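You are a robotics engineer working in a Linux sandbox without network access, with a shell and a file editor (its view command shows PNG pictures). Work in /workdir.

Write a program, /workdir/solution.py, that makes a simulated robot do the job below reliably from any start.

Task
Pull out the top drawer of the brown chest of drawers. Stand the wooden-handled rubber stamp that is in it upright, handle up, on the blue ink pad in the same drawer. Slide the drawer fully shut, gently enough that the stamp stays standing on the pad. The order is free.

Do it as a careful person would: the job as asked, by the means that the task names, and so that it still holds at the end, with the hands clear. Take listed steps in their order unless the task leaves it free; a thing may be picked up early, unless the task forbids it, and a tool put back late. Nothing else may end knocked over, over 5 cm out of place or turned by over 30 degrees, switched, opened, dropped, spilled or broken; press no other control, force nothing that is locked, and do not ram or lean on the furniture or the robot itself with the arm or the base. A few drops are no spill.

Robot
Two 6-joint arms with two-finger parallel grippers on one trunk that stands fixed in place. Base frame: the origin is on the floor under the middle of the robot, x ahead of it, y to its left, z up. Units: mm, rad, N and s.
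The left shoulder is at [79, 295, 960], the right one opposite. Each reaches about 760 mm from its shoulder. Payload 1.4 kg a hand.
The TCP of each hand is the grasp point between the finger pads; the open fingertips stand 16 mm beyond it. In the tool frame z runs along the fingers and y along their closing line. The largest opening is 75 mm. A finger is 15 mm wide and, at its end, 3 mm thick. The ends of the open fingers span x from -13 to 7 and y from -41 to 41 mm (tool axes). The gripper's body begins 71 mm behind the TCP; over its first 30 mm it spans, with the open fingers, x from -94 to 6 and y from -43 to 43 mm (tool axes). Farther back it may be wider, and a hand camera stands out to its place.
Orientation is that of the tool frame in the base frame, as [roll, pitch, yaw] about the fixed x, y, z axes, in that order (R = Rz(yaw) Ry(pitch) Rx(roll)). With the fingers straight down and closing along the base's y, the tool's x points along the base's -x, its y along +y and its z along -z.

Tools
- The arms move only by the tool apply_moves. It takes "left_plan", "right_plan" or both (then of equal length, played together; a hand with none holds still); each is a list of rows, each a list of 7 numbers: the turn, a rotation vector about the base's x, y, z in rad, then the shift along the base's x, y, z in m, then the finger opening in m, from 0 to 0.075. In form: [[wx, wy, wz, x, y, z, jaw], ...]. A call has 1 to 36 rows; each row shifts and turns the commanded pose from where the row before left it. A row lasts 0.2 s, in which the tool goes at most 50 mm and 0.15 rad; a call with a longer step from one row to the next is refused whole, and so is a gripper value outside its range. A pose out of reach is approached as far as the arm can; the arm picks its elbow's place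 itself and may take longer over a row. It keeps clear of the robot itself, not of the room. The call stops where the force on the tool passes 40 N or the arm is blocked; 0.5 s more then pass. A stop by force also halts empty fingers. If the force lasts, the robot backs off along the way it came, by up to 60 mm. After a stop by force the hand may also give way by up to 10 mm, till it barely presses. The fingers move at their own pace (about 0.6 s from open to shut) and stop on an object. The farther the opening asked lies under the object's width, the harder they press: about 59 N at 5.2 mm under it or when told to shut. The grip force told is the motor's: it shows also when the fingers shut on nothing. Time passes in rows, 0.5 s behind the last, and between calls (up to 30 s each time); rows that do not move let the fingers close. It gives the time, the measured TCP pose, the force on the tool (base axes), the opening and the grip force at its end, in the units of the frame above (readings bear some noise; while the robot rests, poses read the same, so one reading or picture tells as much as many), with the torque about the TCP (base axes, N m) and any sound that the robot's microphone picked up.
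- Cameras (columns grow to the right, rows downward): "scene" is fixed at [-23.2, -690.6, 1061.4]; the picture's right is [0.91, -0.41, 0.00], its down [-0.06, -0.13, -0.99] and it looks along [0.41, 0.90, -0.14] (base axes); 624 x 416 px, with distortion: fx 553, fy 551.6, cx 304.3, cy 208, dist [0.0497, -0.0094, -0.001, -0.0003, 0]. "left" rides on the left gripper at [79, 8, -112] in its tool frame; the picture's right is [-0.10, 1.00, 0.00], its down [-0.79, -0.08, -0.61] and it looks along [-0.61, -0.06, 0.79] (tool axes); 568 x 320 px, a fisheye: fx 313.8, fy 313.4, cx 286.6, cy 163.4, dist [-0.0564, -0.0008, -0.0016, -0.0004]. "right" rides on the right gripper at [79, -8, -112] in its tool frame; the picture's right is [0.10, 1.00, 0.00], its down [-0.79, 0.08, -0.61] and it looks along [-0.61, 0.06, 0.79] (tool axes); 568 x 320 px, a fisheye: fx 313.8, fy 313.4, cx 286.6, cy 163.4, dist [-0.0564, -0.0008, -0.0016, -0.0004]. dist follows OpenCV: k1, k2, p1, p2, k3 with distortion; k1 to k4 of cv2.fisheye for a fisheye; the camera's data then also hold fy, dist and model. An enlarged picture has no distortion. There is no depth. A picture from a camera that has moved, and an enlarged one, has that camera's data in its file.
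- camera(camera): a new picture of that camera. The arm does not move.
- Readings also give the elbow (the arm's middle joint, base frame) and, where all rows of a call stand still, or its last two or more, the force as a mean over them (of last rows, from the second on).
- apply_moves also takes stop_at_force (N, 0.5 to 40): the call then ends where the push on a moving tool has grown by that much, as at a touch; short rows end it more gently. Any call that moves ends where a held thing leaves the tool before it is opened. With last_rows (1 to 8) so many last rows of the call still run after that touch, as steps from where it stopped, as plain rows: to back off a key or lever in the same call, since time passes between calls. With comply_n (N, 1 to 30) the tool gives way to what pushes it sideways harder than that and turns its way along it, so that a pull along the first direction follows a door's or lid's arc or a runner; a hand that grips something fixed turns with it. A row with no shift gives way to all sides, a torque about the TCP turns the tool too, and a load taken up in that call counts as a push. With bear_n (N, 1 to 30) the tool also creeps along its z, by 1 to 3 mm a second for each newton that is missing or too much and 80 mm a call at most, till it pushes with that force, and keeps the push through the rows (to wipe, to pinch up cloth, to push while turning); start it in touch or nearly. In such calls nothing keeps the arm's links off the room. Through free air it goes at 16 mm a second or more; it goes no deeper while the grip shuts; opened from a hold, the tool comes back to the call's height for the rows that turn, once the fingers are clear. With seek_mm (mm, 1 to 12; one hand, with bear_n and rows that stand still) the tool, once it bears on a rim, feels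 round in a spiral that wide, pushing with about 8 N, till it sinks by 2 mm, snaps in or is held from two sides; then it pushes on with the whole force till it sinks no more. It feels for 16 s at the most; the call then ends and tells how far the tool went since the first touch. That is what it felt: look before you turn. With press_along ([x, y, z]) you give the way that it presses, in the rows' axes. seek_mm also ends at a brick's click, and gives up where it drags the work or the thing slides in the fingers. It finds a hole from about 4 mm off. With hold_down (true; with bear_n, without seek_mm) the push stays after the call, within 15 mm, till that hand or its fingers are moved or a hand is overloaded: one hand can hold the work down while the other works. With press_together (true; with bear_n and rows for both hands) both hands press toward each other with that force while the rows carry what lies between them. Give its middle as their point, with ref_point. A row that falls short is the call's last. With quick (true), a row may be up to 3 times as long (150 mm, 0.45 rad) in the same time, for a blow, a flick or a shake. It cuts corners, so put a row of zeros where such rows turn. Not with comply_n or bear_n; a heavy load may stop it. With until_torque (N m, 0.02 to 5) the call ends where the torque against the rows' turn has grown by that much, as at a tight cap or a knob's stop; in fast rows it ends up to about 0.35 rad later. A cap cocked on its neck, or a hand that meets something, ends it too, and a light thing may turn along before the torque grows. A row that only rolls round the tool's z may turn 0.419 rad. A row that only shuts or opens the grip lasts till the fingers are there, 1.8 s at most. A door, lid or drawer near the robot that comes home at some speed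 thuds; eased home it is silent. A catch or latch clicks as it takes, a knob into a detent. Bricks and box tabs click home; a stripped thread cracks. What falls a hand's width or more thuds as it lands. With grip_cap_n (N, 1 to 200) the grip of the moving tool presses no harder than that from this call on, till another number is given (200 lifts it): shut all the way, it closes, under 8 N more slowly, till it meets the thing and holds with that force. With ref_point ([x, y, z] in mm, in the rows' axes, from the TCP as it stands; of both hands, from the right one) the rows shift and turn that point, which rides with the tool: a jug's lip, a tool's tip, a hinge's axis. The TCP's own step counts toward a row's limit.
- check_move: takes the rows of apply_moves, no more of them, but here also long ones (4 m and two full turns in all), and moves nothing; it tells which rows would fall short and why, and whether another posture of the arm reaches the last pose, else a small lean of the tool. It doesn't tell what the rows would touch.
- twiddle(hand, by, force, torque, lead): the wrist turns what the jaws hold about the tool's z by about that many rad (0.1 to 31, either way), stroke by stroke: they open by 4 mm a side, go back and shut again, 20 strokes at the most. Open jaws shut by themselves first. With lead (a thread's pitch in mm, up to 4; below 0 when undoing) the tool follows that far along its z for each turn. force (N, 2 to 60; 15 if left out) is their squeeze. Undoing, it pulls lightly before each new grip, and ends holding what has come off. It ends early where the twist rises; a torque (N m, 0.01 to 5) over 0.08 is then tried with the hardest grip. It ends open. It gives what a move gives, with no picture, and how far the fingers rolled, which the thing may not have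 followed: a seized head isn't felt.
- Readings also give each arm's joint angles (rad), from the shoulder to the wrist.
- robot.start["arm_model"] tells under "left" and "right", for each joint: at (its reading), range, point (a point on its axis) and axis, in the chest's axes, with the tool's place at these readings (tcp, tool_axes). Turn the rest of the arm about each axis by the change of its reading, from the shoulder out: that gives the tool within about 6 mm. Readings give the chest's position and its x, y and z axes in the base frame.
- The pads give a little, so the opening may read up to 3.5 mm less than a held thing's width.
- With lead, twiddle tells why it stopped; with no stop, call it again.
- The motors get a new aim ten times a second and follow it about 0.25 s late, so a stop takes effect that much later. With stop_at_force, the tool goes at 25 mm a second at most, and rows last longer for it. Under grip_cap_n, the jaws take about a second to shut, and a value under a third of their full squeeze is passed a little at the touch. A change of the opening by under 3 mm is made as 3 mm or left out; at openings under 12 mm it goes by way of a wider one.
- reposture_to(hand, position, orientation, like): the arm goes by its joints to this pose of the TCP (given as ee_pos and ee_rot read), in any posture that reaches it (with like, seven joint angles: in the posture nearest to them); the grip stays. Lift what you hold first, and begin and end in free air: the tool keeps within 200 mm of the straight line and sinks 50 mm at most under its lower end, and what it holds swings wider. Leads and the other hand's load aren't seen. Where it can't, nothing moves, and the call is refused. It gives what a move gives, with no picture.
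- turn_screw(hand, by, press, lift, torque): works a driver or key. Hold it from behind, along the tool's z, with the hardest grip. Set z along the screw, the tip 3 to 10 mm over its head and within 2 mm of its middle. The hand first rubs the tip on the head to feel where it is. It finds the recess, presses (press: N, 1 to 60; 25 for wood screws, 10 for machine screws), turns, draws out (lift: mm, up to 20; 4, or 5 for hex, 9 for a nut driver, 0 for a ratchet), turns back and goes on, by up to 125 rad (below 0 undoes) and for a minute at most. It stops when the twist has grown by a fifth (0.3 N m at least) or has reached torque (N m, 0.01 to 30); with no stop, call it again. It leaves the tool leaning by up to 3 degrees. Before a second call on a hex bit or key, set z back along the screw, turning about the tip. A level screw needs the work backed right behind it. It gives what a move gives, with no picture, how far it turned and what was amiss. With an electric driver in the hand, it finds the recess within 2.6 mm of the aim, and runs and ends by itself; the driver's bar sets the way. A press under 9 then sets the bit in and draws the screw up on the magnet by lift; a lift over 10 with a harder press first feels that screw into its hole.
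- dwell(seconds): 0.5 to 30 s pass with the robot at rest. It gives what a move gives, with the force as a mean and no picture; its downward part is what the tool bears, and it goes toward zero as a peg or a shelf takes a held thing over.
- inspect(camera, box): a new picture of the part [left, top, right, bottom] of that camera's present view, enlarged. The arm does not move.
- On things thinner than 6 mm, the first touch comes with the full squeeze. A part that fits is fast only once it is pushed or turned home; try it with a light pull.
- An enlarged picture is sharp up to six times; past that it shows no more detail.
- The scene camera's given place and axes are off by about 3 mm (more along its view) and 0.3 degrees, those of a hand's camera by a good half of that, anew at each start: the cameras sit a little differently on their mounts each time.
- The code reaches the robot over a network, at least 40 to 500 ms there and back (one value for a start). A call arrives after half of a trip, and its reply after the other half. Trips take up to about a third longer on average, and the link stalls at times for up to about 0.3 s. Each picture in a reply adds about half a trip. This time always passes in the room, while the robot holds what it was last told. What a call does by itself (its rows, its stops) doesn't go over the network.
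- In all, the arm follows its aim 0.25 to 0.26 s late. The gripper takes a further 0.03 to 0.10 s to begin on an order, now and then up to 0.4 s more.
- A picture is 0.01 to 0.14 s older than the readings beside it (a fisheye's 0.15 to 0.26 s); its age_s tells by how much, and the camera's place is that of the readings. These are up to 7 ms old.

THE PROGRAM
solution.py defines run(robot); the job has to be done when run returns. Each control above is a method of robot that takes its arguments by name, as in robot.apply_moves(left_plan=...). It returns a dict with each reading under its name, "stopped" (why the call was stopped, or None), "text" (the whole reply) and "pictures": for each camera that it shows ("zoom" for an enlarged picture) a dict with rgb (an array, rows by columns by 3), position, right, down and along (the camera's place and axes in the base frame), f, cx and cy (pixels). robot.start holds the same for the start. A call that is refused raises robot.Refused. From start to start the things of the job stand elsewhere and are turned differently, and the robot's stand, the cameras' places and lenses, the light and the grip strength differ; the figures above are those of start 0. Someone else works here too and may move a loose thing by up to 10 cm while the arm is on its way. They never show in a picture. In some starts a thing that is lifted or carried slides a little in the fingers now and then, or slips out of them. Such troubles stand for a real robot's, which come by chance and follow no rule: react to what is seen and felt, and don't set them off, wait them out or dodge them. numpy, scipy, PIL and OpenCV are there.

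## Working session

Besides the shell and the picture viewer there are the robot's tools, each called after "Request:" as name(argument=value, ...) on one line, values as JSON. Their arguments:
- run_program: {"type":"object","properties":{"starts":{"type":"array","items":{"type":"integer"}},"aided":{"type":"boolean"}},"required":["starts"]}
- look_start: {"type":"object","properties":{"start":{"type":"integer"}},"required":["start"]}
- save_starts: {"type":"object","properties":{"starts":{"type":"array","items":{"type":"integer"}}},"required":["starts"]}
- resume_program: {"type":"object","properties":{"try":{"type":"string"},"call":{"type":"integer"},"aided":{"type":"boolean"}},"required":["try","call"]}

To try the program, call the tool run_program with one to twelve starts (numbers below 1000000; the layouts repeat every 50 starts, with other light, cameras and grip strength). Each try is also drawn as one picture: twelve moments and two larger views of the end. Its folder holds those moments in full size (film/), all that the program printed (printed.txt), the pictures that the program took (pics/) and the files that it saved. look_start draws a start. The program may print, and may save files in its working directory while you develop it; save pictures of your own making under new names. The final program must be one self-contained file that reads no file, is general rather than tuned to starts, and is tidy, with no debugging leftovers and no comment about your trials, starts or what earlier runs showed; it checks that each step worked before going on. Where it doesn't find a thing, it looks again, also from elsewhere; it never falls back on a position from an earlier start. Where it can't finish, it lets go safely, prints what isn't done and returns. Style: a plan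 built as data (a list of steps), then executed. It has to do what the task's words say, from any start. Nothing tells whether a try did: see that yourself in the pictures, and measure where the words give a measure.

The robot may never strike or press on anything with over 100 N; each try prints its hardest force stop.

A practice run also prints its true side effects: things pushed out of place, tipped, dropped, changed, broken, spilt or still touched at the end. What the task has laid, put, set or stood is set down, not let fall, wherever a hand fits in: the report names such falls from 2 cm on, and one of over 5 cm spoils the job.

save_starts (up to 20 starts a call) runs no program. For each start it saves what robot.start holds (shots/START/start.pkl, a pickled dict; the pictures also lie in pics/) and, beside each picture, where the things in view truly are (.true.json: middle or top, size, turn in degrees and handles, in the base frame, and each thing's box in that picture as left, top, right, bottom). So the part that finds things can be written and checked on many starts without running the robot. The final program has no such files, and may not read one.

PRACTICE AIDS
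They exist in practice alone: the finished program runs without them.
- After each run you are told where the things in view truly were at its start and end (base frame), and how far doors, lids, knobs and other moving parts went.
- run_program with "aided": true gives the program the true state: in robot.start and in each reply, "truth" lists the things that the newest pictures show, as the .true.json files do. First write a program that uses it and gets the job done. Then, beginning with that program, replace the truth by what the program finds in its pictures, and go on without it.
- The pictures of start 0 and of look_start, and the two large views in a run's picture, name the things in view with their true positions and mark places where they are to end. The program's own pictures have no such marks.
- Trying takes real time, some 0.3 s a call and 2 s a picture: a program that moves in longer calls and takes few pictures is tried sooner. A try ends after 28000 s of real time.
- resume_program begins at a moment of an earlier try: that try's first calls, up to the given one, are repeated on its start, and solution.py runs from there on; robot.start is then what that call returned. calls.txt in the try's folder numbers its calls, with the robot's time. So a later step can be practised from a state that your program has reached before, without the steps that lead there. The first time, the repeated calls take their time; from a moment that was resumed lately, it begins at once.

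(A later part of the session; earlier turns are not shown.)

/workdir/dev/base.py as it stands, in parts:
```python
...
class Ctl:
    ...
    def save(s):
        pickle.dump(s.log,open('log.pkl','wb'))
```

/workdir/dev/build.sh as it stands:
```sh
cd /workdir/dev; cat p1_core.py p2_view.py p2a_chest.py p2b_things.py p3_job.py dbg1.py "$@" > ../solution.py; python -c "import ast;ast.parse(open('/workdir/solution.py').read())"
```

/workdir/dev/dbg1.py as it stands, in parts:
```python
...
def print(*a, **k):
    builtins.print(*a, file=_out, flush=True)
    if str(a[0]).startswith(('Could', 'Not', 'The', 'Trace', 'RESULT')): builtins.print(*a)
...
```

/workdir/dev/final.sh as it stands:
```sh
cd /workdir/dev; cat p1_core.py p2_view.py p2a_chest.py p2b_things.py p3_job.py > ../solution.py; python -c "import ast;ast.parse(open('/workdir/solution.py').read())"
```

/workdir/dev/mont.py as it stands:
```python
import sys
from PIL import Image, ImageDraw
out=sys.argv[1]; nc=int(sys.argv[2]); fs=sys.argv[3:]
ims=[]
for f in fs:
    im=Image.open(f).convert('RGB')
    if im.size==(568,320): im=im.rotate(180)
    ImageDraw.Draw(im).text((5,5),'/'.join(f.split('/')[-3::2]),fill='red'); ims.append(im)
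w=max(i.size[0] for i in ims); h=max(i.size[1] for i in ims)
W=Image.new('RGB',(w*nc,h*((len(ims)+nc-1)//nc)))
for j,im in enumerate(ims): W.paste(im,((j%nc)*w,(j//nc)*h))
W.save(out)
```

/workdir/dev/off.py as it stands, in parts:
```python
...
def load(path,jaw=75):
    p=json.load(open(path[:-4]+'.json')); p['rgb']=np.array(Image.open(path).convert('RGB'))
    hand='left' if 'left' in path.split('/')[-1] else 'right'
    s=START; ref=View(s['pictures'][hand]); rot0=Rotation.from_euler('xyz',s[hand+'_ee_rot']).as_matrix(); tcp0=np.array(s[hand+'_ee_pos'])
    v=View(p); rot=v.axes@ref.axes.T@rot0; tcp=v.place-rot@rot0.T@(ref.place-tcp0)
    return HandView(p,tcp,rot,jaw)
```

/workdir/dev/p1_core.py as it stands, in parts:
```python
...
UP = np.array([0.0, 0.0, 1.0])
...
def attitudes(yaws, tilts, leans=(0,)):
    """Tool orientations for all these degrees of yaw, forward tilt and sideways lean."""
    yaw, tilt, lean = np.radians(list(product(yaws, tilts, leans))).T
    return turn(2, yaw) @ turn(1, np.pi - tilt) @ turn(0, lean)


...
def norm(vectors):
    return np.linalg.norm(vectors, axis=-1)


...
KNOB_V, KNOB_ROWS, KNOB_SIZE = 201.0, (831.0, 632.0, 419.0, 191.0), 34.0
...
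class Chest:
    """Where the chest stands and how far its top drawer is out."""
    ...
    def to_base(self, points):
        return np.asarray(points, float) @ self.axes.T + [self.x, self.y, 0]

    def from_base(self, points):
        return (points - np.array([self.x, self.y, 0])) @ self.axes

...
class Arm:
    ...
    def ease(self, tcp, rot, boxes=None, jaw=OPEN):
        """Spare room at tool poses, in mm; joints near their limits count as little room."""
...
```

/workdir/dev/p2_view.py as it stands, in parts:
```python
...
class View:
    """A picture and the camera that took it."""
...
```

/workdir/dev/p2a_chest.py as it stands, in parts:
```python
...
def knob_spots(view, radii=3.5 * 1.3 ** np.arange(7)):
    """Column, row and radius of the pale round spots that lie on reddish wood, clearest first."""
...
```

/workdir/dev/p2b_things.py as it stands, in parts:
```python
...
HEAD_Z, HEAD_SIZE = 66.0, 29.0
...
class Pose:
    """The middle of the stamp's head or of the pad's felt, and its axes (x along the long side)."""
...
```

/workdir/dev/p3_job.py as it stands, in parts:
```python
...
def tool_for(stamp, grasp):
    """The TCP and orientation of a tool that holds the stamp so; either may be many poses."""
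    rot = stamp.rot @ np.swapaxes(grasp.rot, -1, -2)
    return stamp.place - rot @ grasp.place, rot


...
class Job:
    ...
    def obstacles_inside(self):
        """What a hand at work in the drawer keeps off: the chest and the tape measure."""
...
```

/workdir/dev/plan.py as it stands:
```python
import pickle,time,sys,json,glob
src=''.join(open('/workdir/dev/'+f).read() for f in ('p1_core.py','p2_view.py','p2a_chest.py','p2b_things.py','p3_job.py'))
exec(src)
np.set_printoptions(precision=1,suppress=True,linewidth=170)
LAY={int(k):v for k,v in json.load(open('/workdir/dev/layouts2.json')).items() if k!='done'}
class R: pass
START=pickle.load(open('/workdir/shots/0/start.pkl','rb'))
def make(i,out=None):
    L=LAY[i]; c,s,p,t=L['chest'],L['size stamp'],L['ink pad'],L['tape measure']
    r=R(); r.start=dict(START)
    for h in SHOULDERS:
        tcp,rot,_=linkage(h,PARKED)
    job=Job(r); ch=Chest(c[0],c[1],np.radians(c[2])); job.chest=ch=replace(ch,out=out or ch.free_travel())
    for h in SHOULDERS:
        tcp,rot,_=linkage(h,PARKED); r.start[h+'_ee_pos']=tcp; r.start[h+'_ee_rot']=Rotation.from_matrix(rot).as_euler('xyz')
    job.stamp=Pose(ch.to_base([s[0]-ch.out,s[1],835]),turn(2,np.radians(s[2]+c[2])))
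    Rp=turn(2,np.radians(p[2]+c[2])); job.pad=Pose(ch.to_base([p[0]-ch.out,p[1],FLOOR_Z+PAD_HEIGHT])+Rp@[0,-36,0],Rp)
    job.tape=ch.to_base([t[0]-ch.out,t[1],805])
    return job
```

```bash
cd /workdir/dev; cat > t56.py <<'E'
from plan import *
import itertools
Y,T,Ln=range(0,360,5),range(-90,91,5),range(-60,61,15)
A=np.array(list(product(Y,T,Ln))); G=np.swapaxes(attitudes(Y,T,Ln),1,2)
for i,out in ((18,226),(18,243),(5,226),(5,243)):
    j=make(i,out); ch=j.chest
    for name,pose in (('stamp',replace(j.stamp,rot=np.eye(3))),('pad',Pose(j.pad.place+HEAD_Z*UP,np.eye(3))),('pad-20',Pose(j.pad.place+HEAD_Z*UP-20*ch.inward,np.eye(3)))):
      for arm in j.arms:
        g=Pose(np.array([-3.,0,8]),G); tcps,rots=tool_for(pose,g); boxes=j.obstacles_inside()
        room=arm.ease(tcps,rots,boxes,50)
        ok=room>-40
        room[ok]=np.minimum(room[ok],arm.ease((tcps+10*UP)[ok],rots[ok],boxes,30))
        res=[]
        for l in (15,30,45,60):
            m=np.where(abs(A[:,2])<=l,room,-999); k=m.argmax(); res.append(f'{m[k]:.0f}{tuple(map(int,A[k]))}')
        print(i,out,name,np.round(ch.from_base(pose.place)[:2]),arm.hand,*res)
E
python t56.py; cat ../runs/028_start18/printed.txt ../runs/028_start5/printed.txt
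```

```text
18 226 stamp [ 40. -83.] left -8(315, 70, 0) -8(315, 70, 0) 5(55, -30, 45) 8(205, 20, -60)
18 226 stamp [ 40. -83.] right 10(100, -50, 15) 13(80, -45, 30) 14(65, -35, 45) 15(45, -10, 60)
18 226 pad [102.  77.] left -42(340, 90, 15) -42(355, 90, 30) -42(355, 90, 30) -42(355, 90, 30)
18 226 pad [102.  77.] right -28(325, 75, 0) -28(325, 75, 0) -28(325, 75, 0) -23(85, -45, 60)
18 226 pad-20 [82. 77.] left -20(310, 80, 0) -20(310, 80, 0) -20(310, 80, 0) -14(230, -25, -60)
18 226 pad-20 [82. 77.] right -22(340, 80, 15) -22(355, 80, 30) -13(100, -50, 45) -13(100, -50, 45)
18 243 stamp [ 23. -83.] left -1(305, 65, -15) 3(65, -25, 30) 17(50, -30, 45) 17(195, 20, -60)
18 243 stamp [ 23. -83.] right 16(120, -50, 0) 22(80, -40, 30) 22(80, -40, 30) 23(40, -5, 60)
18 243 pad [85. 77.] left -20(315, 80, 0) -20(315, 80, 0) -20(315, 80, 0) -17(220, -20, -60)
18 243 pad [85. 77.] right -22(305, 80, -15) -22(305, 80, -15) -16(100, -50, 45) -16(100, -50, 45)
18 243 pad-20 [65. 77.] left -14(315, 80, 0) -14(315, 80, 0) -14(315, 80, 0) -3(65, -20, 60)
18 243 pad-20 [65. 77.] right -17(305, 80, -15) -17(290, 80, -30) -3(100, -50, 45) -1(85, -50, 60)
5 226 stamp [127. -80.] left -999(0, -90, -60) -999(0, -90, -60) -999(0, -90, -60) -inf(0, -90, -60)
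5 226 stamp [127. -80.] right -26(120, -75, 0) -25(85, -70, 30) -24(70, -60, 45) -15(60, 0, 60)
5 226 pad [ 72. 146.] left -19(345, 80, 15) -19(345, 80, 15) -19(345, 80, 15) -19(345, 80, 15)
5 226 pad [ 72. 146.] right -26(345, 85, 0) -26(345, 85, 0) -25(45, 70, 45) -22(50, 75, 60)
5 226 pad-20 [ 52. 146.] left -15(320, 75, 0) -15(320, 75, 0) -15(320, 75, 0) -1(230, -15, -60)
5 226 pad-20 [ 52. 146.] right -19(5, 80, 15) -18(15, 80, 30) -16(35, 75, 45) -15(75, 35, 60)
5 243 stamp [110. -80.] left -35(305, 80, 0) -35(285, 75, -30) -33(270, 75, -45) -31(250, 65, -60)
5 243 stamp [110. -80.] right -18(120, -70, 0) -17(90, -65, 30) -17(90, -65, 30) -12(55, 0, 60)
5 243 pad [ 55. 146.] left -15(345, 80, 15) -15(345, 80, 15) -15(280, 75, -45) -1(70, -15, 60)
5 243 pad [ 55. 146.] right -19(0, 80, 15) -18(25, 80, 30) -18(25, 80, 30) -17(50, 70, 60)
5 243 pad-20 [ 35. 146.] left -6(305, 75, 0) -5(345, 70, 30) -5(345, 70, 30) 8(215, -5, -60)
5 243 pad-20 [ 35. 146.] right -14(345, 80, 0) -14(345, 80, 0) -11(30, 75, 45) -5(80, 25, 60)
Could not pick up the stamp: no hand can take the stamp to the pad.
Could not pick up the stamp: no hand can take the stamp to the pad.
Could not pick up the stamp: no hand can take the stamp to the pad.
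Could not pick up the stamp: no hand can take the stamp to the pad.
Could not pick up the stamp: no hand can take the stamp to the pad.
Not done: find the stamp and the ink pad; pick up the stamp; stand the stamp on the pad; see that the stamp stands on the felt; slide the drawer shut; take the hands clear
Could not find the stamp and the ink pad: no hand can look there.
Could not find the stamp and the ink pad: no hand can look there.
Could not find the stamp and the ink pad: no hand can look there.
Not done: find the stamp and the ink pad; pick up the stamp; stand the stamp on the pad; see that the stamp stands on the felt; slide the drawer shut; take the hands clear
```

```bash
cd /workdir/dev; sh final.sh; cp ../solution.py keep/solution_034.py; wc -l ../solution.py; grep -n 'open(\|truth\|pickle' ../solution.py
```

```text
1614 ../solution.py
```

Request:
run_program(starts=[36,37,38,39,40,41,42])

```text
start 36: the program ran to its end; ended at 231 s after 98 calls; force stops 0; side effects: none; picture: runs/034_start36/film.png
truly, at the start (base frame, mm): top chest drawer middle [755.0, -50.0, 810.0], slid to 0.0 (shut 0.0, open 343.0); heel strap middle [650.0, 140.0, 1015.0], turned to 0.0 degrees (shut 0.0, open 150.0); heel strap middle [650.0, 230.0, 1015.0], turned to 0.0 degrees (shut 0.0, open 150.0); left finished sandal middle [701.0, 141.0, 991.0], turned 0.0 degrees; right finished sandal middle [701.0, 229.0, 991.0], turned 0.0 degrees
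truly, at the end (base frame, mm): top chest drawer middle [755.0, -50.0, 810.0], slid to -0.0 (shut 0.0, open 343.0); size stamp middle [782.0, 218.0, 822.0], turned -126.0 degrees; ink pad middle [809.0, 194.0, 777.0], turned -126.0 degrees; heel strap middle [650.0, 230.0, 1015.0], turned to 0.0 degrees (shut 0.0, open 150.0)
truly, parts that move: top chest drawer slides from 0 (shut) to 343 (open) mm: 0 at the start, 0 to 343 on the way, -0 at the end; heel strap turns from 0 (shut) to 150 (open) degrees: 0 at the start, 0 to 0 on the way, 0 at the end; heel strap turns from 0 (shut) to 150 (open) degrees: 0 at the start, 0 to 0 on the way, 0 at the end; heel strap turns from 0 (shut) to 150 (open) degrees: 0 at the start, 0 to 0 on the way, 0 at the end; second chest drawer slides from 0 (shut) to 343 (open) mm: 0 at the start, 0 to 0 on the way, 0 at the end
The stamp stands on the ink pad and the drawer is shut.

start 37: the program ran to its end; ended at 295 s after 135 calls; force stops 0; side effects: none; picture: runs/034_start37/film.png
truly, at the start (base frame, mm): top chest drawer middle [855.0, -50.0, 810.0], slid to 0.0 (shut 0.0, open 343.0); heel strap middle [750.0, 140.0, 1015.0], turned to 0.0 degrees (shut 0.0, open 150.0); heel strap middle [750.0, 230.0, 1015.0], turned to 0.0 degrees (shut 0.0, open 150.0); left finished sandal middle [801.0, 141.0, 991.0], turned 0.0 degrees; right finished sandal middle [801.0, 229.0, 991.0], turned 0.0 degrees
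truly, at the end (base frame, mm): top chest drawer middle [855.0, -50.0, 810.0], slid to -0.0 (shut 0.0, open 343.0); size stamp middle [963.0, 183.0, 822.0], turned 64.0 degrees; ink pad middle [992.0, 161.0, 777.0], turned -140.0 degrees
truly, parts that move: top chest drawer slides from 0 (shut) to 343 (open) mm: 0 at the start, 0 to 328.7 on the way, -0 at the end; heel strap turns from 0 (shut) to 150 (open) degrees: 0 at the start, 0 to 0 on the way, 0 at the end; heel strap turns from 0 (shut) to 150 (open) degrees: 0 at the start, 0 to 0 on the way, 0 at the end; second chest drawer slides from 0 (shut) to 343 (open) mm: 0 at the start, 0 to 0 on the way, 0 at the end; heel strap turns from 0 (shut) to 150 (open) degrees: 0 at the start, 0 to 0 on the way, 0 at the end; kitchen scale tare button slides from 0 (shut) to 2 (open) mm: -0 at the start, -0 to -0 on the way, -0 at the end
Could not see that its sole is within the felt: the stamp is too near the felt's edge.
The stamp stands on the ink pad and the drawer is shut.

start 38: the program ran to its end; ended at 224 s after 95 calls; force stops 0; side effects: none; picture: runs/034_start38/film.png
truly, at the start (base frame, mm): top chest drawer middle [755.0, -50.0, 810.0], slid to 0.0 (shut 0.0, open 343.0); heel strap middle [650.0, 230.0, 1015.0], turned to 0.0 degrees (shut 0.0, open 150.0); heel strap middle [650.0, 140.0, 1015.0], turned to 0.0 degrees (shut 0.0, open 150.0); right finished sandal middle [701.0, 229.0, 991.0], turned 0.0 degrees; left finished sandal middle [701.0, 141.0, 991.0], turned 0.0 degrees
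truly, at the end (base frame, mm): top chest drawer middle [755.0, -50.0, 810.0], slid to -0.0 (shut 0.0, open 343.0); size stamp middle [822.0, 61.0, 822.0], turned -62.0 degrees; ink pad middle [854.0, 72.0, 777.0], turned -62.0 degrees; heel strap middle [650.0, 230.0, 1015.0], turned to 0.0 degrees (shut 0.0, open 150.0)
truly, parts that move: top chest drawer slides from 0 (shut) to 343 (open) mm: 0 at the start, 0 to 343 on the way, -0 at the end; heel strap turns from 0 (shut) to 150 (open) degrees: 0 at the start, 0 to 0 on the way, 0 at the end; heel strap turns from 0 (shut) to 150 (open) degrees: 0 at the start, 0 to 0 on the way, 0 at the end; heel strap turns from 0 (shut) to 150 (open) degrees: 0 at the start, 0 to 0 on the way, 0 at the end; second chest drawer slides from 0 (shut) to 343 (open) mm: 0 at the start, 0 to 0 on the way, 0 at the end
The stamp stands on the ink pad and the drawer is shut.

start 39: the program ran to its end; ended at 218 s after 100 calls; force stops 0; side effects: none; picture: runs/034_start39/film.png
truly, at the start (base frame, mm): top chest drawer middle [705.0, -50.0, 810.0], slid to 0.0 (shut 0.0, open 343.0); heel strap middle [600.0, 230.0, 1015.0], turned to 0.0 degrees (shut 0.0, open 150.0); heel strap middle [600.0, 140.0, 1015.0], turned to 0.0 degrees (shut 0.0, open 150.0); right finished sandal middle [651.0, 229.0, 991.0], turned 0.0 degrees; left finished sandal middle [651.0, 141.0, 991.0], turned 0.0 degrees; index card middle [670.0, -130.0, 951.0], turned -90.0 degrees
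truly, at the end (base frame, mm): top chest drawer middle [705.0, -50.0, 810.0], slid to -0.0 (shut 0.0, open 343.0); size stamp middle [661.0, 159.0, 822.0], turned 170.0 degrees; ink pad middle [655.0, 123.0, 777.0], turned 171.0 degrees; heel strap middle [600.0, 230.0, 1015.0], turned to 0.0 degrees (shut 0.0, open 150.0); heel strap middle [600.0, 140.0, 1015.0], turned to 0.0 degrees (shut 0.0, open 150.0); marker pen middle [630.0, -320.0, 959.0], turned -80.0 degrees
truly, parts that move: top chest drawer slides from 0 (shut) to 343 (open) mm: 0 at the start, 0 to 343 on the way, -0 at the end; heel strap turns from 0 (shut) to 150 (open) degrees: 0 at the start, 0 to 0 on the way, 0 at the end; heel strap turns from 0 (shut) to 150 (open) degrees: 0 at the start, 0 to 0 on the way, 0 at the end; second chest drawer slides from 0 (shut) to 343 (open) mm: 0 at the start, 0 to 0 on the way, 0 at the end
The stamp stands on the ink pad and the drawer is shut.

start 40: the program ran to its end; ended at 292 s after 117 calls; force stops 0; side effects: none; picture: runs/034_start40/film.png
truly, at the start (base frame, mm): top chest drawer middle [705.0, 0.0, 810.0], slid to 0.0 (shut 0.0, open 343.0); heel strap middle [600.0, 190.0, 1015.0], turned to 0.0 degrees (shut 0.0, open 150.0); heel strap middle [600.0, 280.0, 1015.0], turned to 0.0 degrees (shut 0.0, open 150.0); left finished sandal middle [651.0, 191.0, 991.0], turned 0.0 degrees; right finished sandal middle [651.0, 279.0, 991.0], turned 0.0 degrees; index card middle [670.0, -80.0, 951.0], turned -90.0 degrees; marker pen middle [630.0, -270.0, 959.0], turned -80.0 degrees
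truly, at the end (base frame, mm): top chest drawer middle [705.0, 0.0, 810.0], slid to -0.0 (shut 0.0, open 343.0); size stamp middle [809.0, 81.0, 822.0], turned 65.0 degrees; ink pad middle [772.0, 104.0, 777.0], turned 69.0 degrees; heel strap middle [600.0, 280.0, 1015.0], turned to 0.0 degrees (shut 0.0, open 150.0); heel strap middle [600.0, 190.0, 1015.0], turned to 0.0 degrees (shut 0.0, open 150.0); marker pen middle [630.0, -270.0, 959.0], turned -80.0 degrees; right finished sandal middle [651.0, 279.0, 991.0], turned 0.0 degrees
truly, parts that move: top chest drawer slides from 0 (shut) to 343 (open) mm: 0 at the start, 0 to 343 on the way, -0 at the end; heel strap turns from 0 (shut) to 150 (open) degrees: 0 at the start, 0 to 0 on the way, 0 at the end; heel strap turns from 0 (shut) to 150 (open) degrees: 0 at the start, 0 to 0 on the way, 0 at the end; second chest drawer slides from 0 (shut) to 343 (open) mm: 0 at the start, 0 to 0 on the way, 0 at the end; heel strap turns from 0 (shut) to 150 (open) degrees: 0 at the start, 0 to 0 on the way, 0 at the end
The stamp stands on the ink pad and the drawer is shut.

start 41: the program ran to its end; ended at 424 s after 206 calls; force stops 0; side effects: none; picture: runs/034_start41/film.png
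truly, at the start (base frame, mm): top chest drawer middle [805.0, -50.0, 810.0], slid to 0.0 (shut 0.0, open 343.0); heel strap middle [700.0, 140.0, 1015.0], turned to 0.0 degrees (shut 0.0, open 150.0); heel strap middle [700.0, 230.0, 1015.0], turned to 0.0 degrees (shut 0.0, open 150.0); left finished sandal middle [750.0, 141.0, 991.0], turned 0.0 degrees; right finished sandal middle [750.0, 229.0, 991.0], turned 0.0 degrees
truly, at the end (base frame, mm): top chest drawer middle [805.0, -50.0, 810.0], slid to -0.0 (shut 0.0, open 343.0); size stamp middle [955.0, -15.0, 822.0], turned -132.0 degrees; ink pad middle [935.0, 12.0, 777.0], turned 47.0 degrees
truly, parts that move: top chest drawer slides from 0 (shut) to 343 (open) mm: 0 at the start, 0 to 343 on the way, -0 at the end; heel strap turns from 0 (shut) to 150 (open) degrees: 0 at the start, 0 to 0 on the way, 0 at the end; heel strap turns from 0 (shut) to 150 (open) degrees: 0 at the start, 0 to 0 on the way, 0 at the end; second chest drawer slides from 0 (shut) to 343 (open) mm: 0 at the start, 0 to 0 on the way, 0 at the end; heel strap turns from 0 (shut) to 150 (open) degrees: 0 at the start, 0 to 0 on the way, 0 at the end; kitchen scale tare button slides from 0 (shut) to 2 (open) mm: -0 at the start, -0 to -0 on the way, -0 at the end
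Could not see that its sole is within the felt: the stamp is too near the felt's edge.
Could not see that its sole is within the felt: the stamp is too near the felt's edge.
Could not pick up the stamp: the fingers missed the stamp's head.
The stamp stands on the ink pad and the drawer is shut.

start 42: the program ran to its end; ended at 154 s after 67 calls; force stops 0; side effects: none; picture: runs/034_start42/film.png
truly, at the start (base frame, mm): top chest drawer middle [755.0, 0.0, 810.0], slid to 0.0 (shut 0.0, open 343.0); heel strap middle [650.0, 190.0, 1015.0], turned to 0.0 degrees (shut 0.0, open 150.0); heel strap middle [650.0, 280.0, 1015.0], turned to 0.0 degrees (shut 0.0, open 150.0); left finished sandal middle [701.0, 191.0, 991.0], turned 0.0 degrees; right finished sandal middle [701.0, 279.0, 991.0], turned 0.0 degrees; index card middle [720.0, -80.0, 951.0], turned -90.0 degrees
truly, at the end (base frame, mm): top chest drawer middle [603.0, 0.0, 810.0], slid to 152.1 (shut 0.0, open 343.0); size stamp middle [667.0, -70.0, 808.0], turned 23.0 degrees; heel strap middle [650.0, 280.0, 1015.0], turned to 0.0 degrees (shut 0.0, open 150.0); heel strap middle [650.0, 190.0, 1015.0], turned to 0.0 degrees (shut 0.0, open 150.0)
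truly, parts that move: top chest drawer slides from 0 (shut) to 343 (open) mm: 0 at the start, 0 to 152.5 on the way, 152.1 at the end; heel strap turns from 0 (shut) to 150 (open) degrees: 0 at the start, 0 to 0 on the way, 0 at the end; heel strap turns from 0 (shut) to 150 (open) degrees: 0 at the start, 0 to 0 on the way, 0 at the end; second chest drawer slides from 0 (shut) to 343 (open) mm: 0 at the start, 0 to 0 on the way, 0 at the end
Could not pull out the top drawer: the right arm was stopped (stopped in row 13 (right hand): the held thing left the tool; the commanded pose is now the measured one).
Could not pull out the top drawer: the fingers missed the drawer's rim.
Could not pull out the top drawer: the fingers missed the drawer's rim.
Could not pull out the top drawer: the fingers missed the drawer's rim.
Not done: pull out the top drawer; find the stamp and the ink pad; pick up the stamp; stand the stamp on the pad; see that the stamp stands on the pad; see that its sole is within the felt; slide the drawer shut; take the hands clear
```

View /workdir/runs/034_start42/film.png

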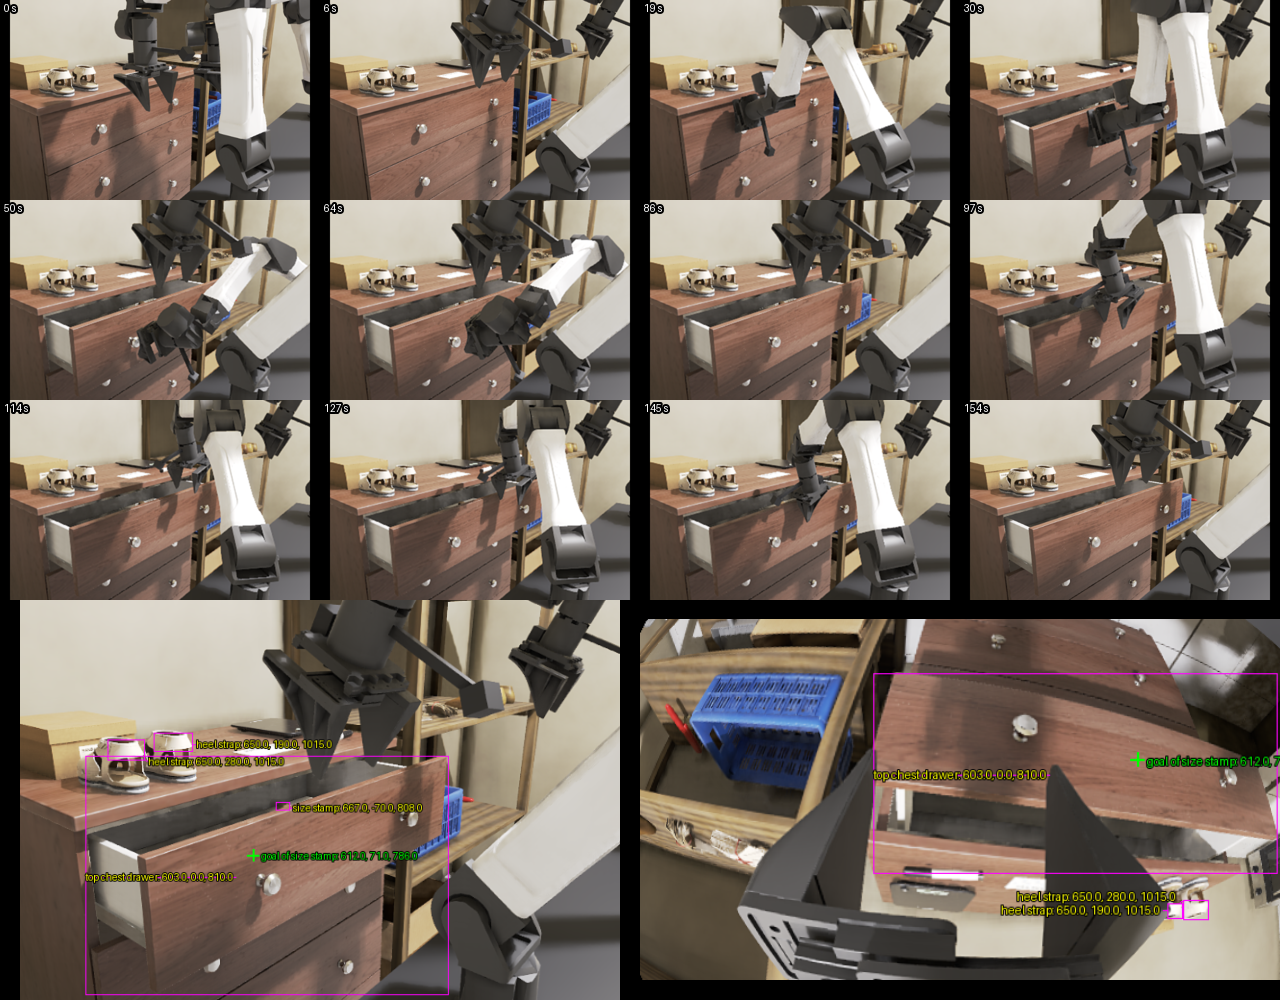

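```bash
cd /workdir; cat runs/034_start42/calls.txt | head -70 | tr '\n' ';'; ls runs/034_start42/pics runs/034_start42/film | grep png | tr '\n' ' '; grep -l 'left the tool' runs/*/printed.txt; grep -h 'left the tool' runs/*/printed.txt | cut -c1-100
```

```text
1 3.1 s apply_moves;2 6.2 s apply_moves;3 6.3 s camera;4 6.8 s camera;5 7.2 s camera;6 13.3 s apply_moves;7 13.4 s camera;8 16.5 s apply_moves;9 17.5 s apply_moves;10 18.9 s apply_moves;11 22.4 s apply_moves;12 24.8 s apply_moves;13 27.2 s apply_moves;14 28.6 s apply_moves;15 30.5 s apply_moves;16 31.9 s apply_moves;17 33.9 s apply_moves;18 40.0 s apply_moves;19 50.3 s apply_moves;20 51.9 s apply_moves;21 52.9 s apply_moves;22 53.0 s camera;23 56.4 s apply_moves;24 57.5 s apply_moves;25 58.5 s apply_moves;26 60.3 s apply_moves;27 63.5 s apply_moves;28 64.5 s reposture_to;29 65.3 s apply_moves;30 66.9 s apply_moves;31 68.3 s apply_moves;32 69.2 s reposture_to;33 74.4 s apply_moves;34 75.3 s reposture_to;35 86.1 s apply_moves;36 90.4 s apply_moves;37 91.4 s apply_moves;38 94.8 s apply_moves;39 95.8 s apply_moves;40 96.8 s apply_moves;41 97.8 s apply_moves;42 99.2 s apply_moves;43 100.2 s apply_moves;44 101.6 s apply_moves;45 104.0 s apply_moves;46 109.1 s apply_moves;47 113.8 s apply_moves;48 114.8 s apply_moves;49 118.0 s apply_moves;50 119.0 s apply_moves;51 120.0 s apply_moves;52 121.0 s apply_moves;53 122.4 s apply_moves;54 123.2 s apply_moves;55 124.7 s apply_moves;56 127.0 s apply_moves;57 132.5 s apply_moves;58 137.1 s apply_moves;59 140.3 s apply_moves;60 141.4 s apply_moves;61 142.4 s apply_moves;62 143.4 s apply_moves;63 145.0 s apply_moves;64 145.8 s apply_moves;65 147.3 s apply_moves;66 149.7 s apply_moves;67 154.3 s apply_moves;00_0s.png 01_6s.png 02_19s.png 03_30s.png 04_50s.png 05_64s.png 06_86s.png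 07_97s.png 08_114s.png 09_127s.png 10_145s.png 11_154s.png 000_left.png 000_right.png 000_scene.png 004_scene.png 005_left.png 006_right.png 009_left.png 029_right.png runs/023_start8/printed.txt
runs/024_start78/printed.txt
runs/025_start111/printed.txt
runs/025_start122/printed.txt
runs/025_start125/printed.txt
runs/027_start177/printed.txt
runs/030_start367/printed.txt
runs/034_start42/printed.txt
Could not pick up the stamp: the right arm was stopped (stopped in row 7 (right hand): the held thin
Could not pick up the stamp: the right arm was stopped (stopped in row 6 (right hand): the held thin
Could not stand the stamp on the pad: the left arm was stopped (stopped in row 4 (left hand): the he
Could not stand the stamp on the pad: the left arm was stopped (stopped in row 6 (left hand): the he
Could not pick up the stamp: the left arm was stopped (stopped in row 6 (left hand): the held thing 
Could not pick up the stamp: the right arm was stopped (stopped in row 8 (right hand): the held thin
Could not pick up the stamp: the left arm was stopped (stopped in row 8 (left hand): the held thing 
Could not stand the stamp on the pad: the left arm was stopped (stopped in row 7 (left hand): the he
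Could not pull out the top drawer: the right arm was stopped (stopped in row 13 (right hand): the he
```

```bash
cd /workdir/dev; sh build.sh; cd ..; python dev/mont.py /tmp/a.png 2 runs/034_start42/pics/009_left.png runs/034_start42/pics/029_right.png runs/034_start42/film/04_50s.png runs/034_start42/film/05_64s.png
```

```text
(no output)
```

Request:
run_program(starts=[42], aided=true)

```text
start 42: the program ran to its end; ended at 149 s after 66 calls; force stops 0; side effects: none; picture: runs/035_start42/film.png
truly, at the start (base frame, mm): top chest drawer middle [755.0, 0.0, 810.0], slid to 0.0 (shut 0.0, open 343.0); heel strap middle [650.0, 190.0, 1015.0], turned to 0.0 degrees (shut 0.0, open 150.0); heel strap middle [650.0, 280.0, 1015.0], turned to 0.0 degrees (shut 0.0, open 150.0); left finished sandal middle [701.0, 191.0, 991.0], turned 0.0 degrees; right finished sandal middle [701.0, 279.0, 991.0], turned 0.0 degrees; index card middle [720.0, -80.0, 951.0], turned -90.0 degrees
truly, at the end (base frame, mm): top chest drawer middle [604.0, 0.0, 810.0], slid to 150.6 (shut 0.0, open 343.0); size stamp middle [668.0, -70.0, 808.0], turned 23.0 degrees; heel strap middle [650.0, 280.0, 1015.0], turned to 0.0 degrees (shut 0.0, open 150.0); heel strap middle [650.0, 190.0, 1015.0], turned to 0.0 degrees (shut 0.0, open 150.0)
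truly, parts that move: top chest drawer slides from 0 (shut) to 343 (open) mm: 0 at the start, 0 to 151 on the way, 150.6 at the end; heel strap turns from 0 (shut) to 150 (open) degrees: 0 at the start, 0 to 0 on the way, 0 at the end; heel strap turns from 0 (shut) to 150 (open) degrees: 0 at the start, 0 to 0 on the way, 0 at the end; second chest drawer slides from 0 (shut) to 343 (open) mm: 0 at the start, 0 to 0 on the way, 0 at the end
Could not pull out the top drawer: the robot refused a call (it found no way there; nothing moved).
Could not pull out the top drawer: the fingers missed the drawer's rim.
Could not pull out the top drawer: something holds the right hand back.
Could not pull out the top drawer: the fingers missed the drawer's rim.
Not done: pull out the top drawer; find the stamp and the ink pad; pick up the stamp; stand the stamp on the pad; see that the stamp stands on the pad; see that its sole is within the felt; slide the drawer shut; take the hands clear
```

View /tmp/a.png

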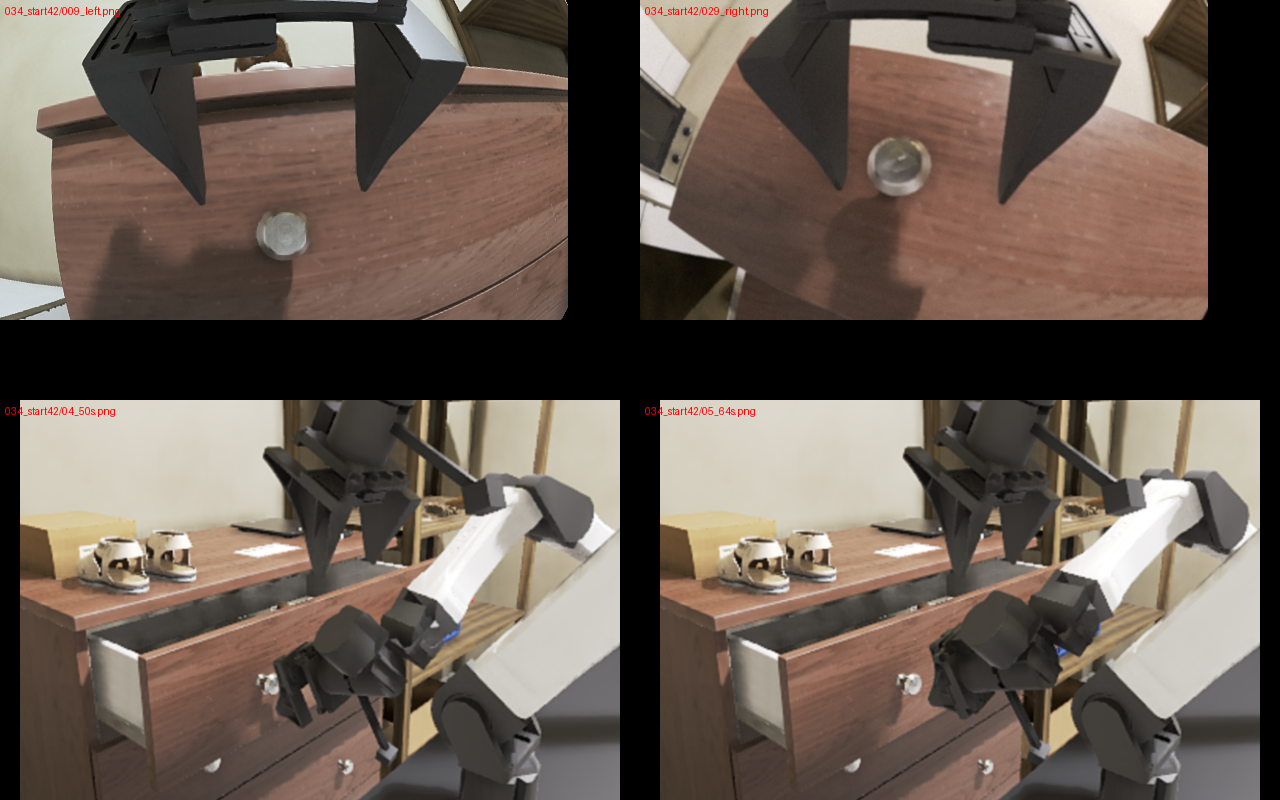

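```bash
cd /workdir; cut -c1-260 runs/035_start42/out.txt | head -60; grep -h '^hold' runs/0[23]*/out.txt | awk '{print $2}' | sort | uniq -c; grep -c '^hold knob' runs/0[23]*/out.txt | grep -v ':[01]$'
```

```text
STEP find the chest of drawers
  1 t=3 l trace/park/locate_chest n=7 at [ 225.5  301.7 1070.4] off [-0.1  1.7  1.8] F [ 1.  -1.9  2. ] w 75.0  
  2 t=6 r trace/park/locate_chest n=12 at [ 220.7 -299.  1070. ] off [-4.9  1.   1.4] F [0.4 2.5 0.7] w 75.0  
  3 camera locate_chest/action/run/run/<module> [('top ches', 0.0, '')]
  4 camera locate_chest/action/run/run/<module> [('top ches', 0.0, '')]
  5 camera locate_chest/action/run/run/<module> [('top ches', 0.0, '')]
STATE [590.6  -2.   -0.4   0. ] False
STEP pull out the top drawer
hold knob left [  2. 201. 829.] [ 0.9 -0.  -0.4] 157.20833333333331
  6 t=14 l trace/travel/come_near n=18 at [525.5 199.2 859.3] off [-1.2 -0.3 -2.6] F [0.2 0.4 3.1] w 75.0  
  7 camera picture/knob_offset/take_drawer/move_drawer/open_drawer [('top ches', 0.0, '')]
  8 t=17 l trace/glide/take_drawer n=11 at [591.2 200.1 830.1] off [-2.9 -0.3  2.8] F [-6.2  0.4  4.1] w 75.0  
  9 t=18 l settle/take_drawer/move_drawer n=2 at [591.1 200.5 827.5] off [-3.   0.1  0.2] F [-11.3   0.1   4.9] w 74.9  
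  10 t=19 l grip/take_drawer/move_drawer n=2 at [592.7 199.3 824.8] off [-1.4 -1.1 -2.5] F [-7.5 -0.2  4.1] w 33.6  
  11 t=23 l slide/move_drawer/open_drawer n=15 at [548.8 196.2 824.4] off [-45.3  -4.2  -2.9] F [15.6 -3.6 -0.3] w 33.6  
  12 t=25 l slide/move_drawer/open_drawer n=9 at [502.5 197.  822.2] off [-91.6  -3.4  -5.1] F [17.6 -4.7 -1. ] w 33.6  
  13 t=28 l slide/move_drawer/open_drawer n=9 at [455.7 197.7 822. ] off [-138.4   -2.7   -5.3] F [16.  -3.3  0.2] w 33.6  
  14 t=29 l slide/move_drawer/open_drawer n=3 at [436.9 197.7 821.8] off [-157.2   -2.7   -5.5] F [18.7 -2.7  0. ] w 33.6  
  15 t=31 l relax/move_drawer/open_drawer n=6 at [440.6 197.8 825. ] off [-153.5   -2.6   -2.3] F [ 4.2 -0.9  0.2] w 33.6  
  16 t=32 l grip/release/move_drawer n=2 at [437.9 198.7 822.9] off [-2.7  0.9 -2.1] F [ 2.5  0.2 -1.9] w 75.0  
  17 t=34 l trace/glide/release n=7 at [391.  200.1 844.9] off [-1.9  0.8  0.2] F [ 2.5  0.1 -2.4] w 75.0  
hold knob right [  2. 201. 829.] [ 1.  -0.  -0.3] 205.6434459210759
  18 t=40 l trace/park/travel n=20 at [ 224.2  299.5 1068.8] off [-1.4 -0.5  0.2] F [-0.2  0.6 -4.2] w 75.0  
  19 t=49 r trace/travel/come_near n=36 at [381.5 183.3 824.5] off [ -3.9 -17.2 -21.6] F [ -2.3 -10.5   2.8] w 75.0  
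  20 t=51 r trace/travel/come_near n=5 at [383.7 200.  839.3] off [-1.7 -0.5 -6.8] F [ 0.1  1.7 -2.3] w 75.0  
  21 t=52 r settle/come_near/take_drawer n=2 at [386.2 200.7 847.1] off [0.8 0.2 1. ] F [ 1.7  7.  -2.7] w 75.0  
  22 camera picture/knob_offset/take_drawer/move_drawer/open_drawer [('top ches', 150.8, '')]
  23 t=55 r trace/glide/take_drawer n=12 at [425.  216.8 869.3] off [-20.2  -1.1   4.4] F [-12.5 -11.8   2.8] w 75.0  
  24 t=56 r trace/glide/take_drawer n=2 at [422.  215.7 861.4] off [-1.  -2.4 -3.5] F [ 4.7 13.4 -1.9] w 75.0  
  25 t=57 r settle/take_drawer/move_drawer n=2 at [422.2 219.6 865.2] off [-0.8  1.5  0.3] F [-1.1 -2.6 -2.2] w 75.0  
  26 t=59 r grip/take_drawer/move_drawer n=2 at [423.2 216.9 866. ] off [ 0.2 -1.2  1.1] F [-0.8  1.   0.3] w 31.9  
  27 t=62 r slide/move_drawer/open_drawer n=14 at [347.7 240.1 865. ] off [-75.3  22.    0.1] F [-0.1 -0.7 -0.2] w 0.0 stopped in row 12 (right hand): the held thing left the tool; the commanded pose is now the measured one 
Could not pull out the top drawer: the robot refused a call (it found no way there; nothing moved).
  28 t=63 r relax/let_go/run n=2 at [347.5 240.2 864.9] off [-75.5  22.1   0. ] F [ 0.  -0.1  0.6] w 0.0  [('right hand out of reach, approached as far as the arm can', 'row 1 (row 1: the arm would meet the other arm; short by 8.0 mm and 0.017 rad)')]
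  29 t=65 r grip/release/let_go n=2 at [347.4 239.7 864.9] off [-75.6  21.6   0. ] F [-0.7  1.2  0.6] w 74.9  
  30 t=66 r trace/glide/release n=7 at [320.6 235.6 867. ] off [ 20.7  -0.3 -13. ] F [ 0.5 -4.4  0.1] w 74.9  [('right hand out of reach, approached as far as the arm can', "row 4 (row 4: the arm would meet the robot's body; short by 6.0 mm and 0.017 rad)")]
  31 reposture_to command/trace/glide/release/let_go [('top ches', 151.0, '')]
  32 t=73 r trace/park/withdraw n=34 at [335.5 225.7 863.9] off [ 109.9  525.7 -204.7] F [ 1.5  7.8 -1.9] w 74.9  [('right hand out of reach, approached as far as the arm can', 'row 1 (row 1: the arm would meet the other arm; short by 13.0 mm and 0.017 rad)')]
  33 reposture_to command/trace/park/withdraw/let_go [('top ches', 151.0, '')]
STEP pull out the top drawer
hold rim left [ 41.5 160.  892. ] [-0.  -0.3 -0.9] 343.0
  34 t=83 r trace/park/travel n=34 at [ 227.6 -299.2 1071.6] off [2.  0.8 3. ] F [1.  1.5 1.5] w 74.9  
  35 t=88 l trace/travel/come_near n=18 at [409.5 192.9 979.8] off [ 0.7  0.4 -3.4] F [-4.3  2.2 -2.4] w 75.0  
  36 t=88 l settle/come_near/take_drawer n=2 at [409.7 192.2 982.1] off [ 0.9 -0.3 -1.1] F [-3.7  1.5 -2. ] w 75.0  
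  37 t=92 l trace/glide/take_drawer n=13 at [402.3 160.9 894.8] off [-6.3  1.5  2.8] F [-1.7  1.5  5.1] w 74.8  
  38 t=93 l settle/take_drawer/move_drawer n=2 at [402.1 162.5 893.3] off [-6.5  3.1  1.3] F [-6.6  2.3  5.6] w 74.5  
  39 t=94 l settle/take_drawer/move_drawer n=2 at [401.6 161.  893.9] off [-7.   1.6  1.9] F [-7.3  1.8  6.9] w 74.3  
  40 t=95 l settle/take_drawer/move_drawer n=2 at [402.1 161.5 893.4] off [-6.5  2.1  1.4] F [-3.8  0.5 11.2] w 74.1  
  41 t=96 l grip/take_drawer/move_drawer n=2 at [421.9 155.  878.8] off [ 13.3  -4.4 -13.2] F [ 0.6 -0.9  0.6] w 0.0  
Could not pull out the top drawer: the fingers missed the drawer's rim.
  42 t=97 l relax/let_go/run n=1 at [423.3 154.3 878.2] off [ 14.7  -5.1 -13.8] F [ 2.3 -1.2  0.4] w 0.0  
  43 t=99 l grip/release/let_go n=2 at [393.2 158.6 880.3] off [-30.1   4.3   2.1] F [-5.4  0.5  5. ] w 74.3  
  44 t=101 l trace/glide/release n=9 at [398.  183.  943.1] off [ 0.2  0.3 -4.9] F [ 0.8  0.2 -2.2] w 75.0  
  45 t=106 l trace/park/withdraw n=19 at [ 227.2  300.1 1067.7] off [ 1.6  0.1 -0.9] F [ 0.8 -0.3  1.6] w 75.0  
STEP pull out the top drawer
hold rim right [ 41.5 -40.  892. ] [ 0.   0.3 -0.9] 343.0
  46 t=111 r trace/travel/come_near n=18 at [410.8 -72.5 984.8] off [4.  1.3 1.6] F [-4.6 -2.3 -2.5] w 74.9  
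  47 t=112 r settle/come_near/take_drawer n=2 at [407.9 -73.3 982.7] off [ 1.1  0.5 -0.5] F [4.  2.1 1.2] w 74.9  
  48 t=115 r trace/glide/take_drawer n=14 at [398.4 -43.3 906.9] off [-8.7 -2.7 14.9] F [-3.3 -2.2  6.5] w 74.5  
  49 t=116 r settle/take_drawer/move_drawer n=2 at [399.3 -43.7 904.3] off [-7.8 -3.1 12.3] F [-6.1 -2.5 12.2] w 74.1  
     65 face
    105 knob
    117 rim
runs/020_start24/out.txt:4
runs/020_start25/out.txt:2
runs/020_start26/out.txt:2
runs/020_start27/out.txt:2
runs/022_start26/out.txt:2
runs/022_start27/out.txt:3
runs/023_start20/out.txt:2
runs/024_start50/out.txt:2
runs/024_start52/out.txt:2
runs/024_start57/out.txt:2
runs/024_start59/out.txt:2
runs/025_start112/out.txt:2
runs/025_start114/out.txt:2
runs/025_start116/out.txt:2
runs/025_start125/out.txt:2
runs/025_start129/out.txt:2
runs/026_start170/out.txt:2
runs/026_start171/out.txt:2
runs/026_start177/out.txt:2
runs/027_start177/out.txt:2
runs/030_start353/out.txt:2
runs/030_start375/out.txt:2
runs/030_start377/out.txt:2
runs/031_start401/out.txt:2
runs/035_start42/out.txt:2
```

```bash
cd /workdir/dev; cat > t57.py <<'E'
from plan import *
from PIL import Image
D=[]
for f in sorted(glob.glob('/workdir/runs/0[23][0-9]_start*/log.pkl')):
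    L=pickle.load(open(f,'rb'))
    for i,e in enumerate(L):
        if 'knob_offset' in e[0] and len(e)>2 and i+2<len(L):
            h=list(e[1]['pictures'])[0]; ch=Chest(*e[2]['chest']); r=L[i-1][1]
            if h+'_ee_pos' not in r: continue
            tcp=np.array(r[h+'_ee_pos']); rot=Rotation.from_euler('xyz',r[h+'_ee_rot']).as_matrix()
            g=[x for x in L[i+1:i+8] if x[0].split('/')[1:3]==['grip','take_drawer']]
            if not g: continue
            D.append(dict(run=f.split('/')[-2],h=h,ch=ch.__dict__.copy(),pic=e[1]['pictures'][h],tcp=tcp,rot=rot,touch=np.array(L[i+1][1][h+'_ee_pos']),F=np.array(L[i+1][1][h+'_force']),w=g[0][1][h+'_grip_width'],held=np.array(g[0][1][h+'_ee_pos'])))
pickle.dump(D,open('/tmp/knobs.pkl','wb')); print(len(D))
tiles=[]
for d in D:
    ch=Chest(**d['ch']); v=View(d['pic']); sp=knob_spots(v,(20,23,26,30))
    knobs=ch.to_base([(2-ch.out,s*KNOB_V,829) for s in (1,-1)]); k=knobs[norm(knobs-d['tcp']).argmin()]
    rays=v.rays(sp[:,:2]); seen=v.place+rays*((k-v.place)@ch.inward/(rays@ch.inward))[:,None]; j=norm(seen-k).argmin()
    d.update(knob=k,spot=sp[j],off=(seen[j]-k)@ch.axes,short=(k-d['touch'])@ch.inward)
    c,r=sp[j,:2].astype(int); tiles.append(np.pad(v.rgb,((55,55),(55,55),(0,0)))[r:r+110,c:c+110])
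pickle.dump(D,open('/tmp/knobs.pkl','wb'))
print('short',np.sort([d['short'] for d in D]))
print('width',np.sort([d['w'] for d in D]))
print('offz',np.sort([d['off'][2] for d in D]))
tiles+= [np.zeros_like(tiles[0])]*(-len(tiles)%12)
Image.fromarray(np.vstack([np.hstack(tiles[i:i+12]) for i in range(0,len(tiles),12)])).save('/tmp/a.png')
E
python t57.py
```

```text
100
short [-1.3 -1.2 -1.1 -1.1 -1.  -0.9 -0.9 -0.7 -0.7 -0.7 -0.6 -0.5 -0.4 -0.3 -0.3 -0.3 -0.2 -0.2 -0.1 -0.  -0.   0.   0.1  0.1  0.1  0.1  0.2  0.2  0.2  0.2  0.3  0.3  0.3
  0.3  0.4  0.4  0.4  0.4  0.5  0.5  0.5  0.5  0.6  0.7  0.7  0.7  0.7  0.8  0.8  0.8  0.8  0.8  0.8  0.9  0.9  1.   1.   1.   1.   1.2  1.3  1.3  1.3  1.4  1.5  1.8
  1.9  2.1  2.2  2.3  2.3  2.7  2.7  2.9  3.1  3.9  4.   4.1  4.2  4.5  4.7  5.9  5.9  6.4  6.6  7.   7.2  7.6  7.7  7.8  8.1 10.9 11.6 11.8 12.  12.3 13.  13.3 13.9
 20.2]
width [31.7 31.9 33.1 33.2 33.3 33.4 33.5 33.5 33.5 33.6 33.6 33.6 33.6 33.6 33.6 33.7 33.7 33.7 33.7 33.8 33.8 33.8 33.8 33.8 33.8 33.8 33.8 33.8 33.8 33.8 33.8 33.8 33.8
 33.8 33.8 33.8 33.8 33.8 33.8 33.8 33.9 33.9 33.9 34.  34.  34.  34.  34.  34.  34.  34.  34.  34.  34.  34.  34.  34.  34.  34.  34.  34.  34.  34.  34.  34.1 34.1
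 34.1 34.1 34.1 34.1 34.1 34.1 34.1 34.1 34.2 34.2 34.2 34.2 34.2 34.2 34.2 34.2 34.2 34.2 34.2 34.2 34.2 34.2 34.2 34.2 34.2 34.3 34.3 34.3 34.3 34.3 34.4 34.4 34.4
 34.4]
offz [-20.7 -12.8 -11.2 -11.   -9.2  -8.7  -8.4  -8.1  -8.1  -7.1  -7.   -6.   -4.9  -4.6  -4.1  -3.8  -3.   -2.4  -1.9  -1.7  -1.1  -0.9  -0.8   0.1   0.4   1.1   1.1   1.7
   1.7   2.1   2.7   3.8   3.9   4.1   4.4   4.5   4.7   4.9   5.1   5.2   5.3   5.4   5.5   5.9   6.    6.2   6.3   6.5   6.6   6.7   6.8   7.2   7.4   8.4   8.9   9.
   9.1   9.8   9.9  10.   11.   11.2  11.6  11.9  12.2  12.9  13.5  13.5  14.   14.8  15.2  15.6  16.2  16.7  16.9  17.3  17.3  17.6  17.9  18.1  18.1  19.   19.3  19.7
  20.   20.1  20.5  21.2  21.3  21.5  21.6  24.3  24.7  24.8  26.4  26.6  27.1  27.4  31.6  35.9]
```

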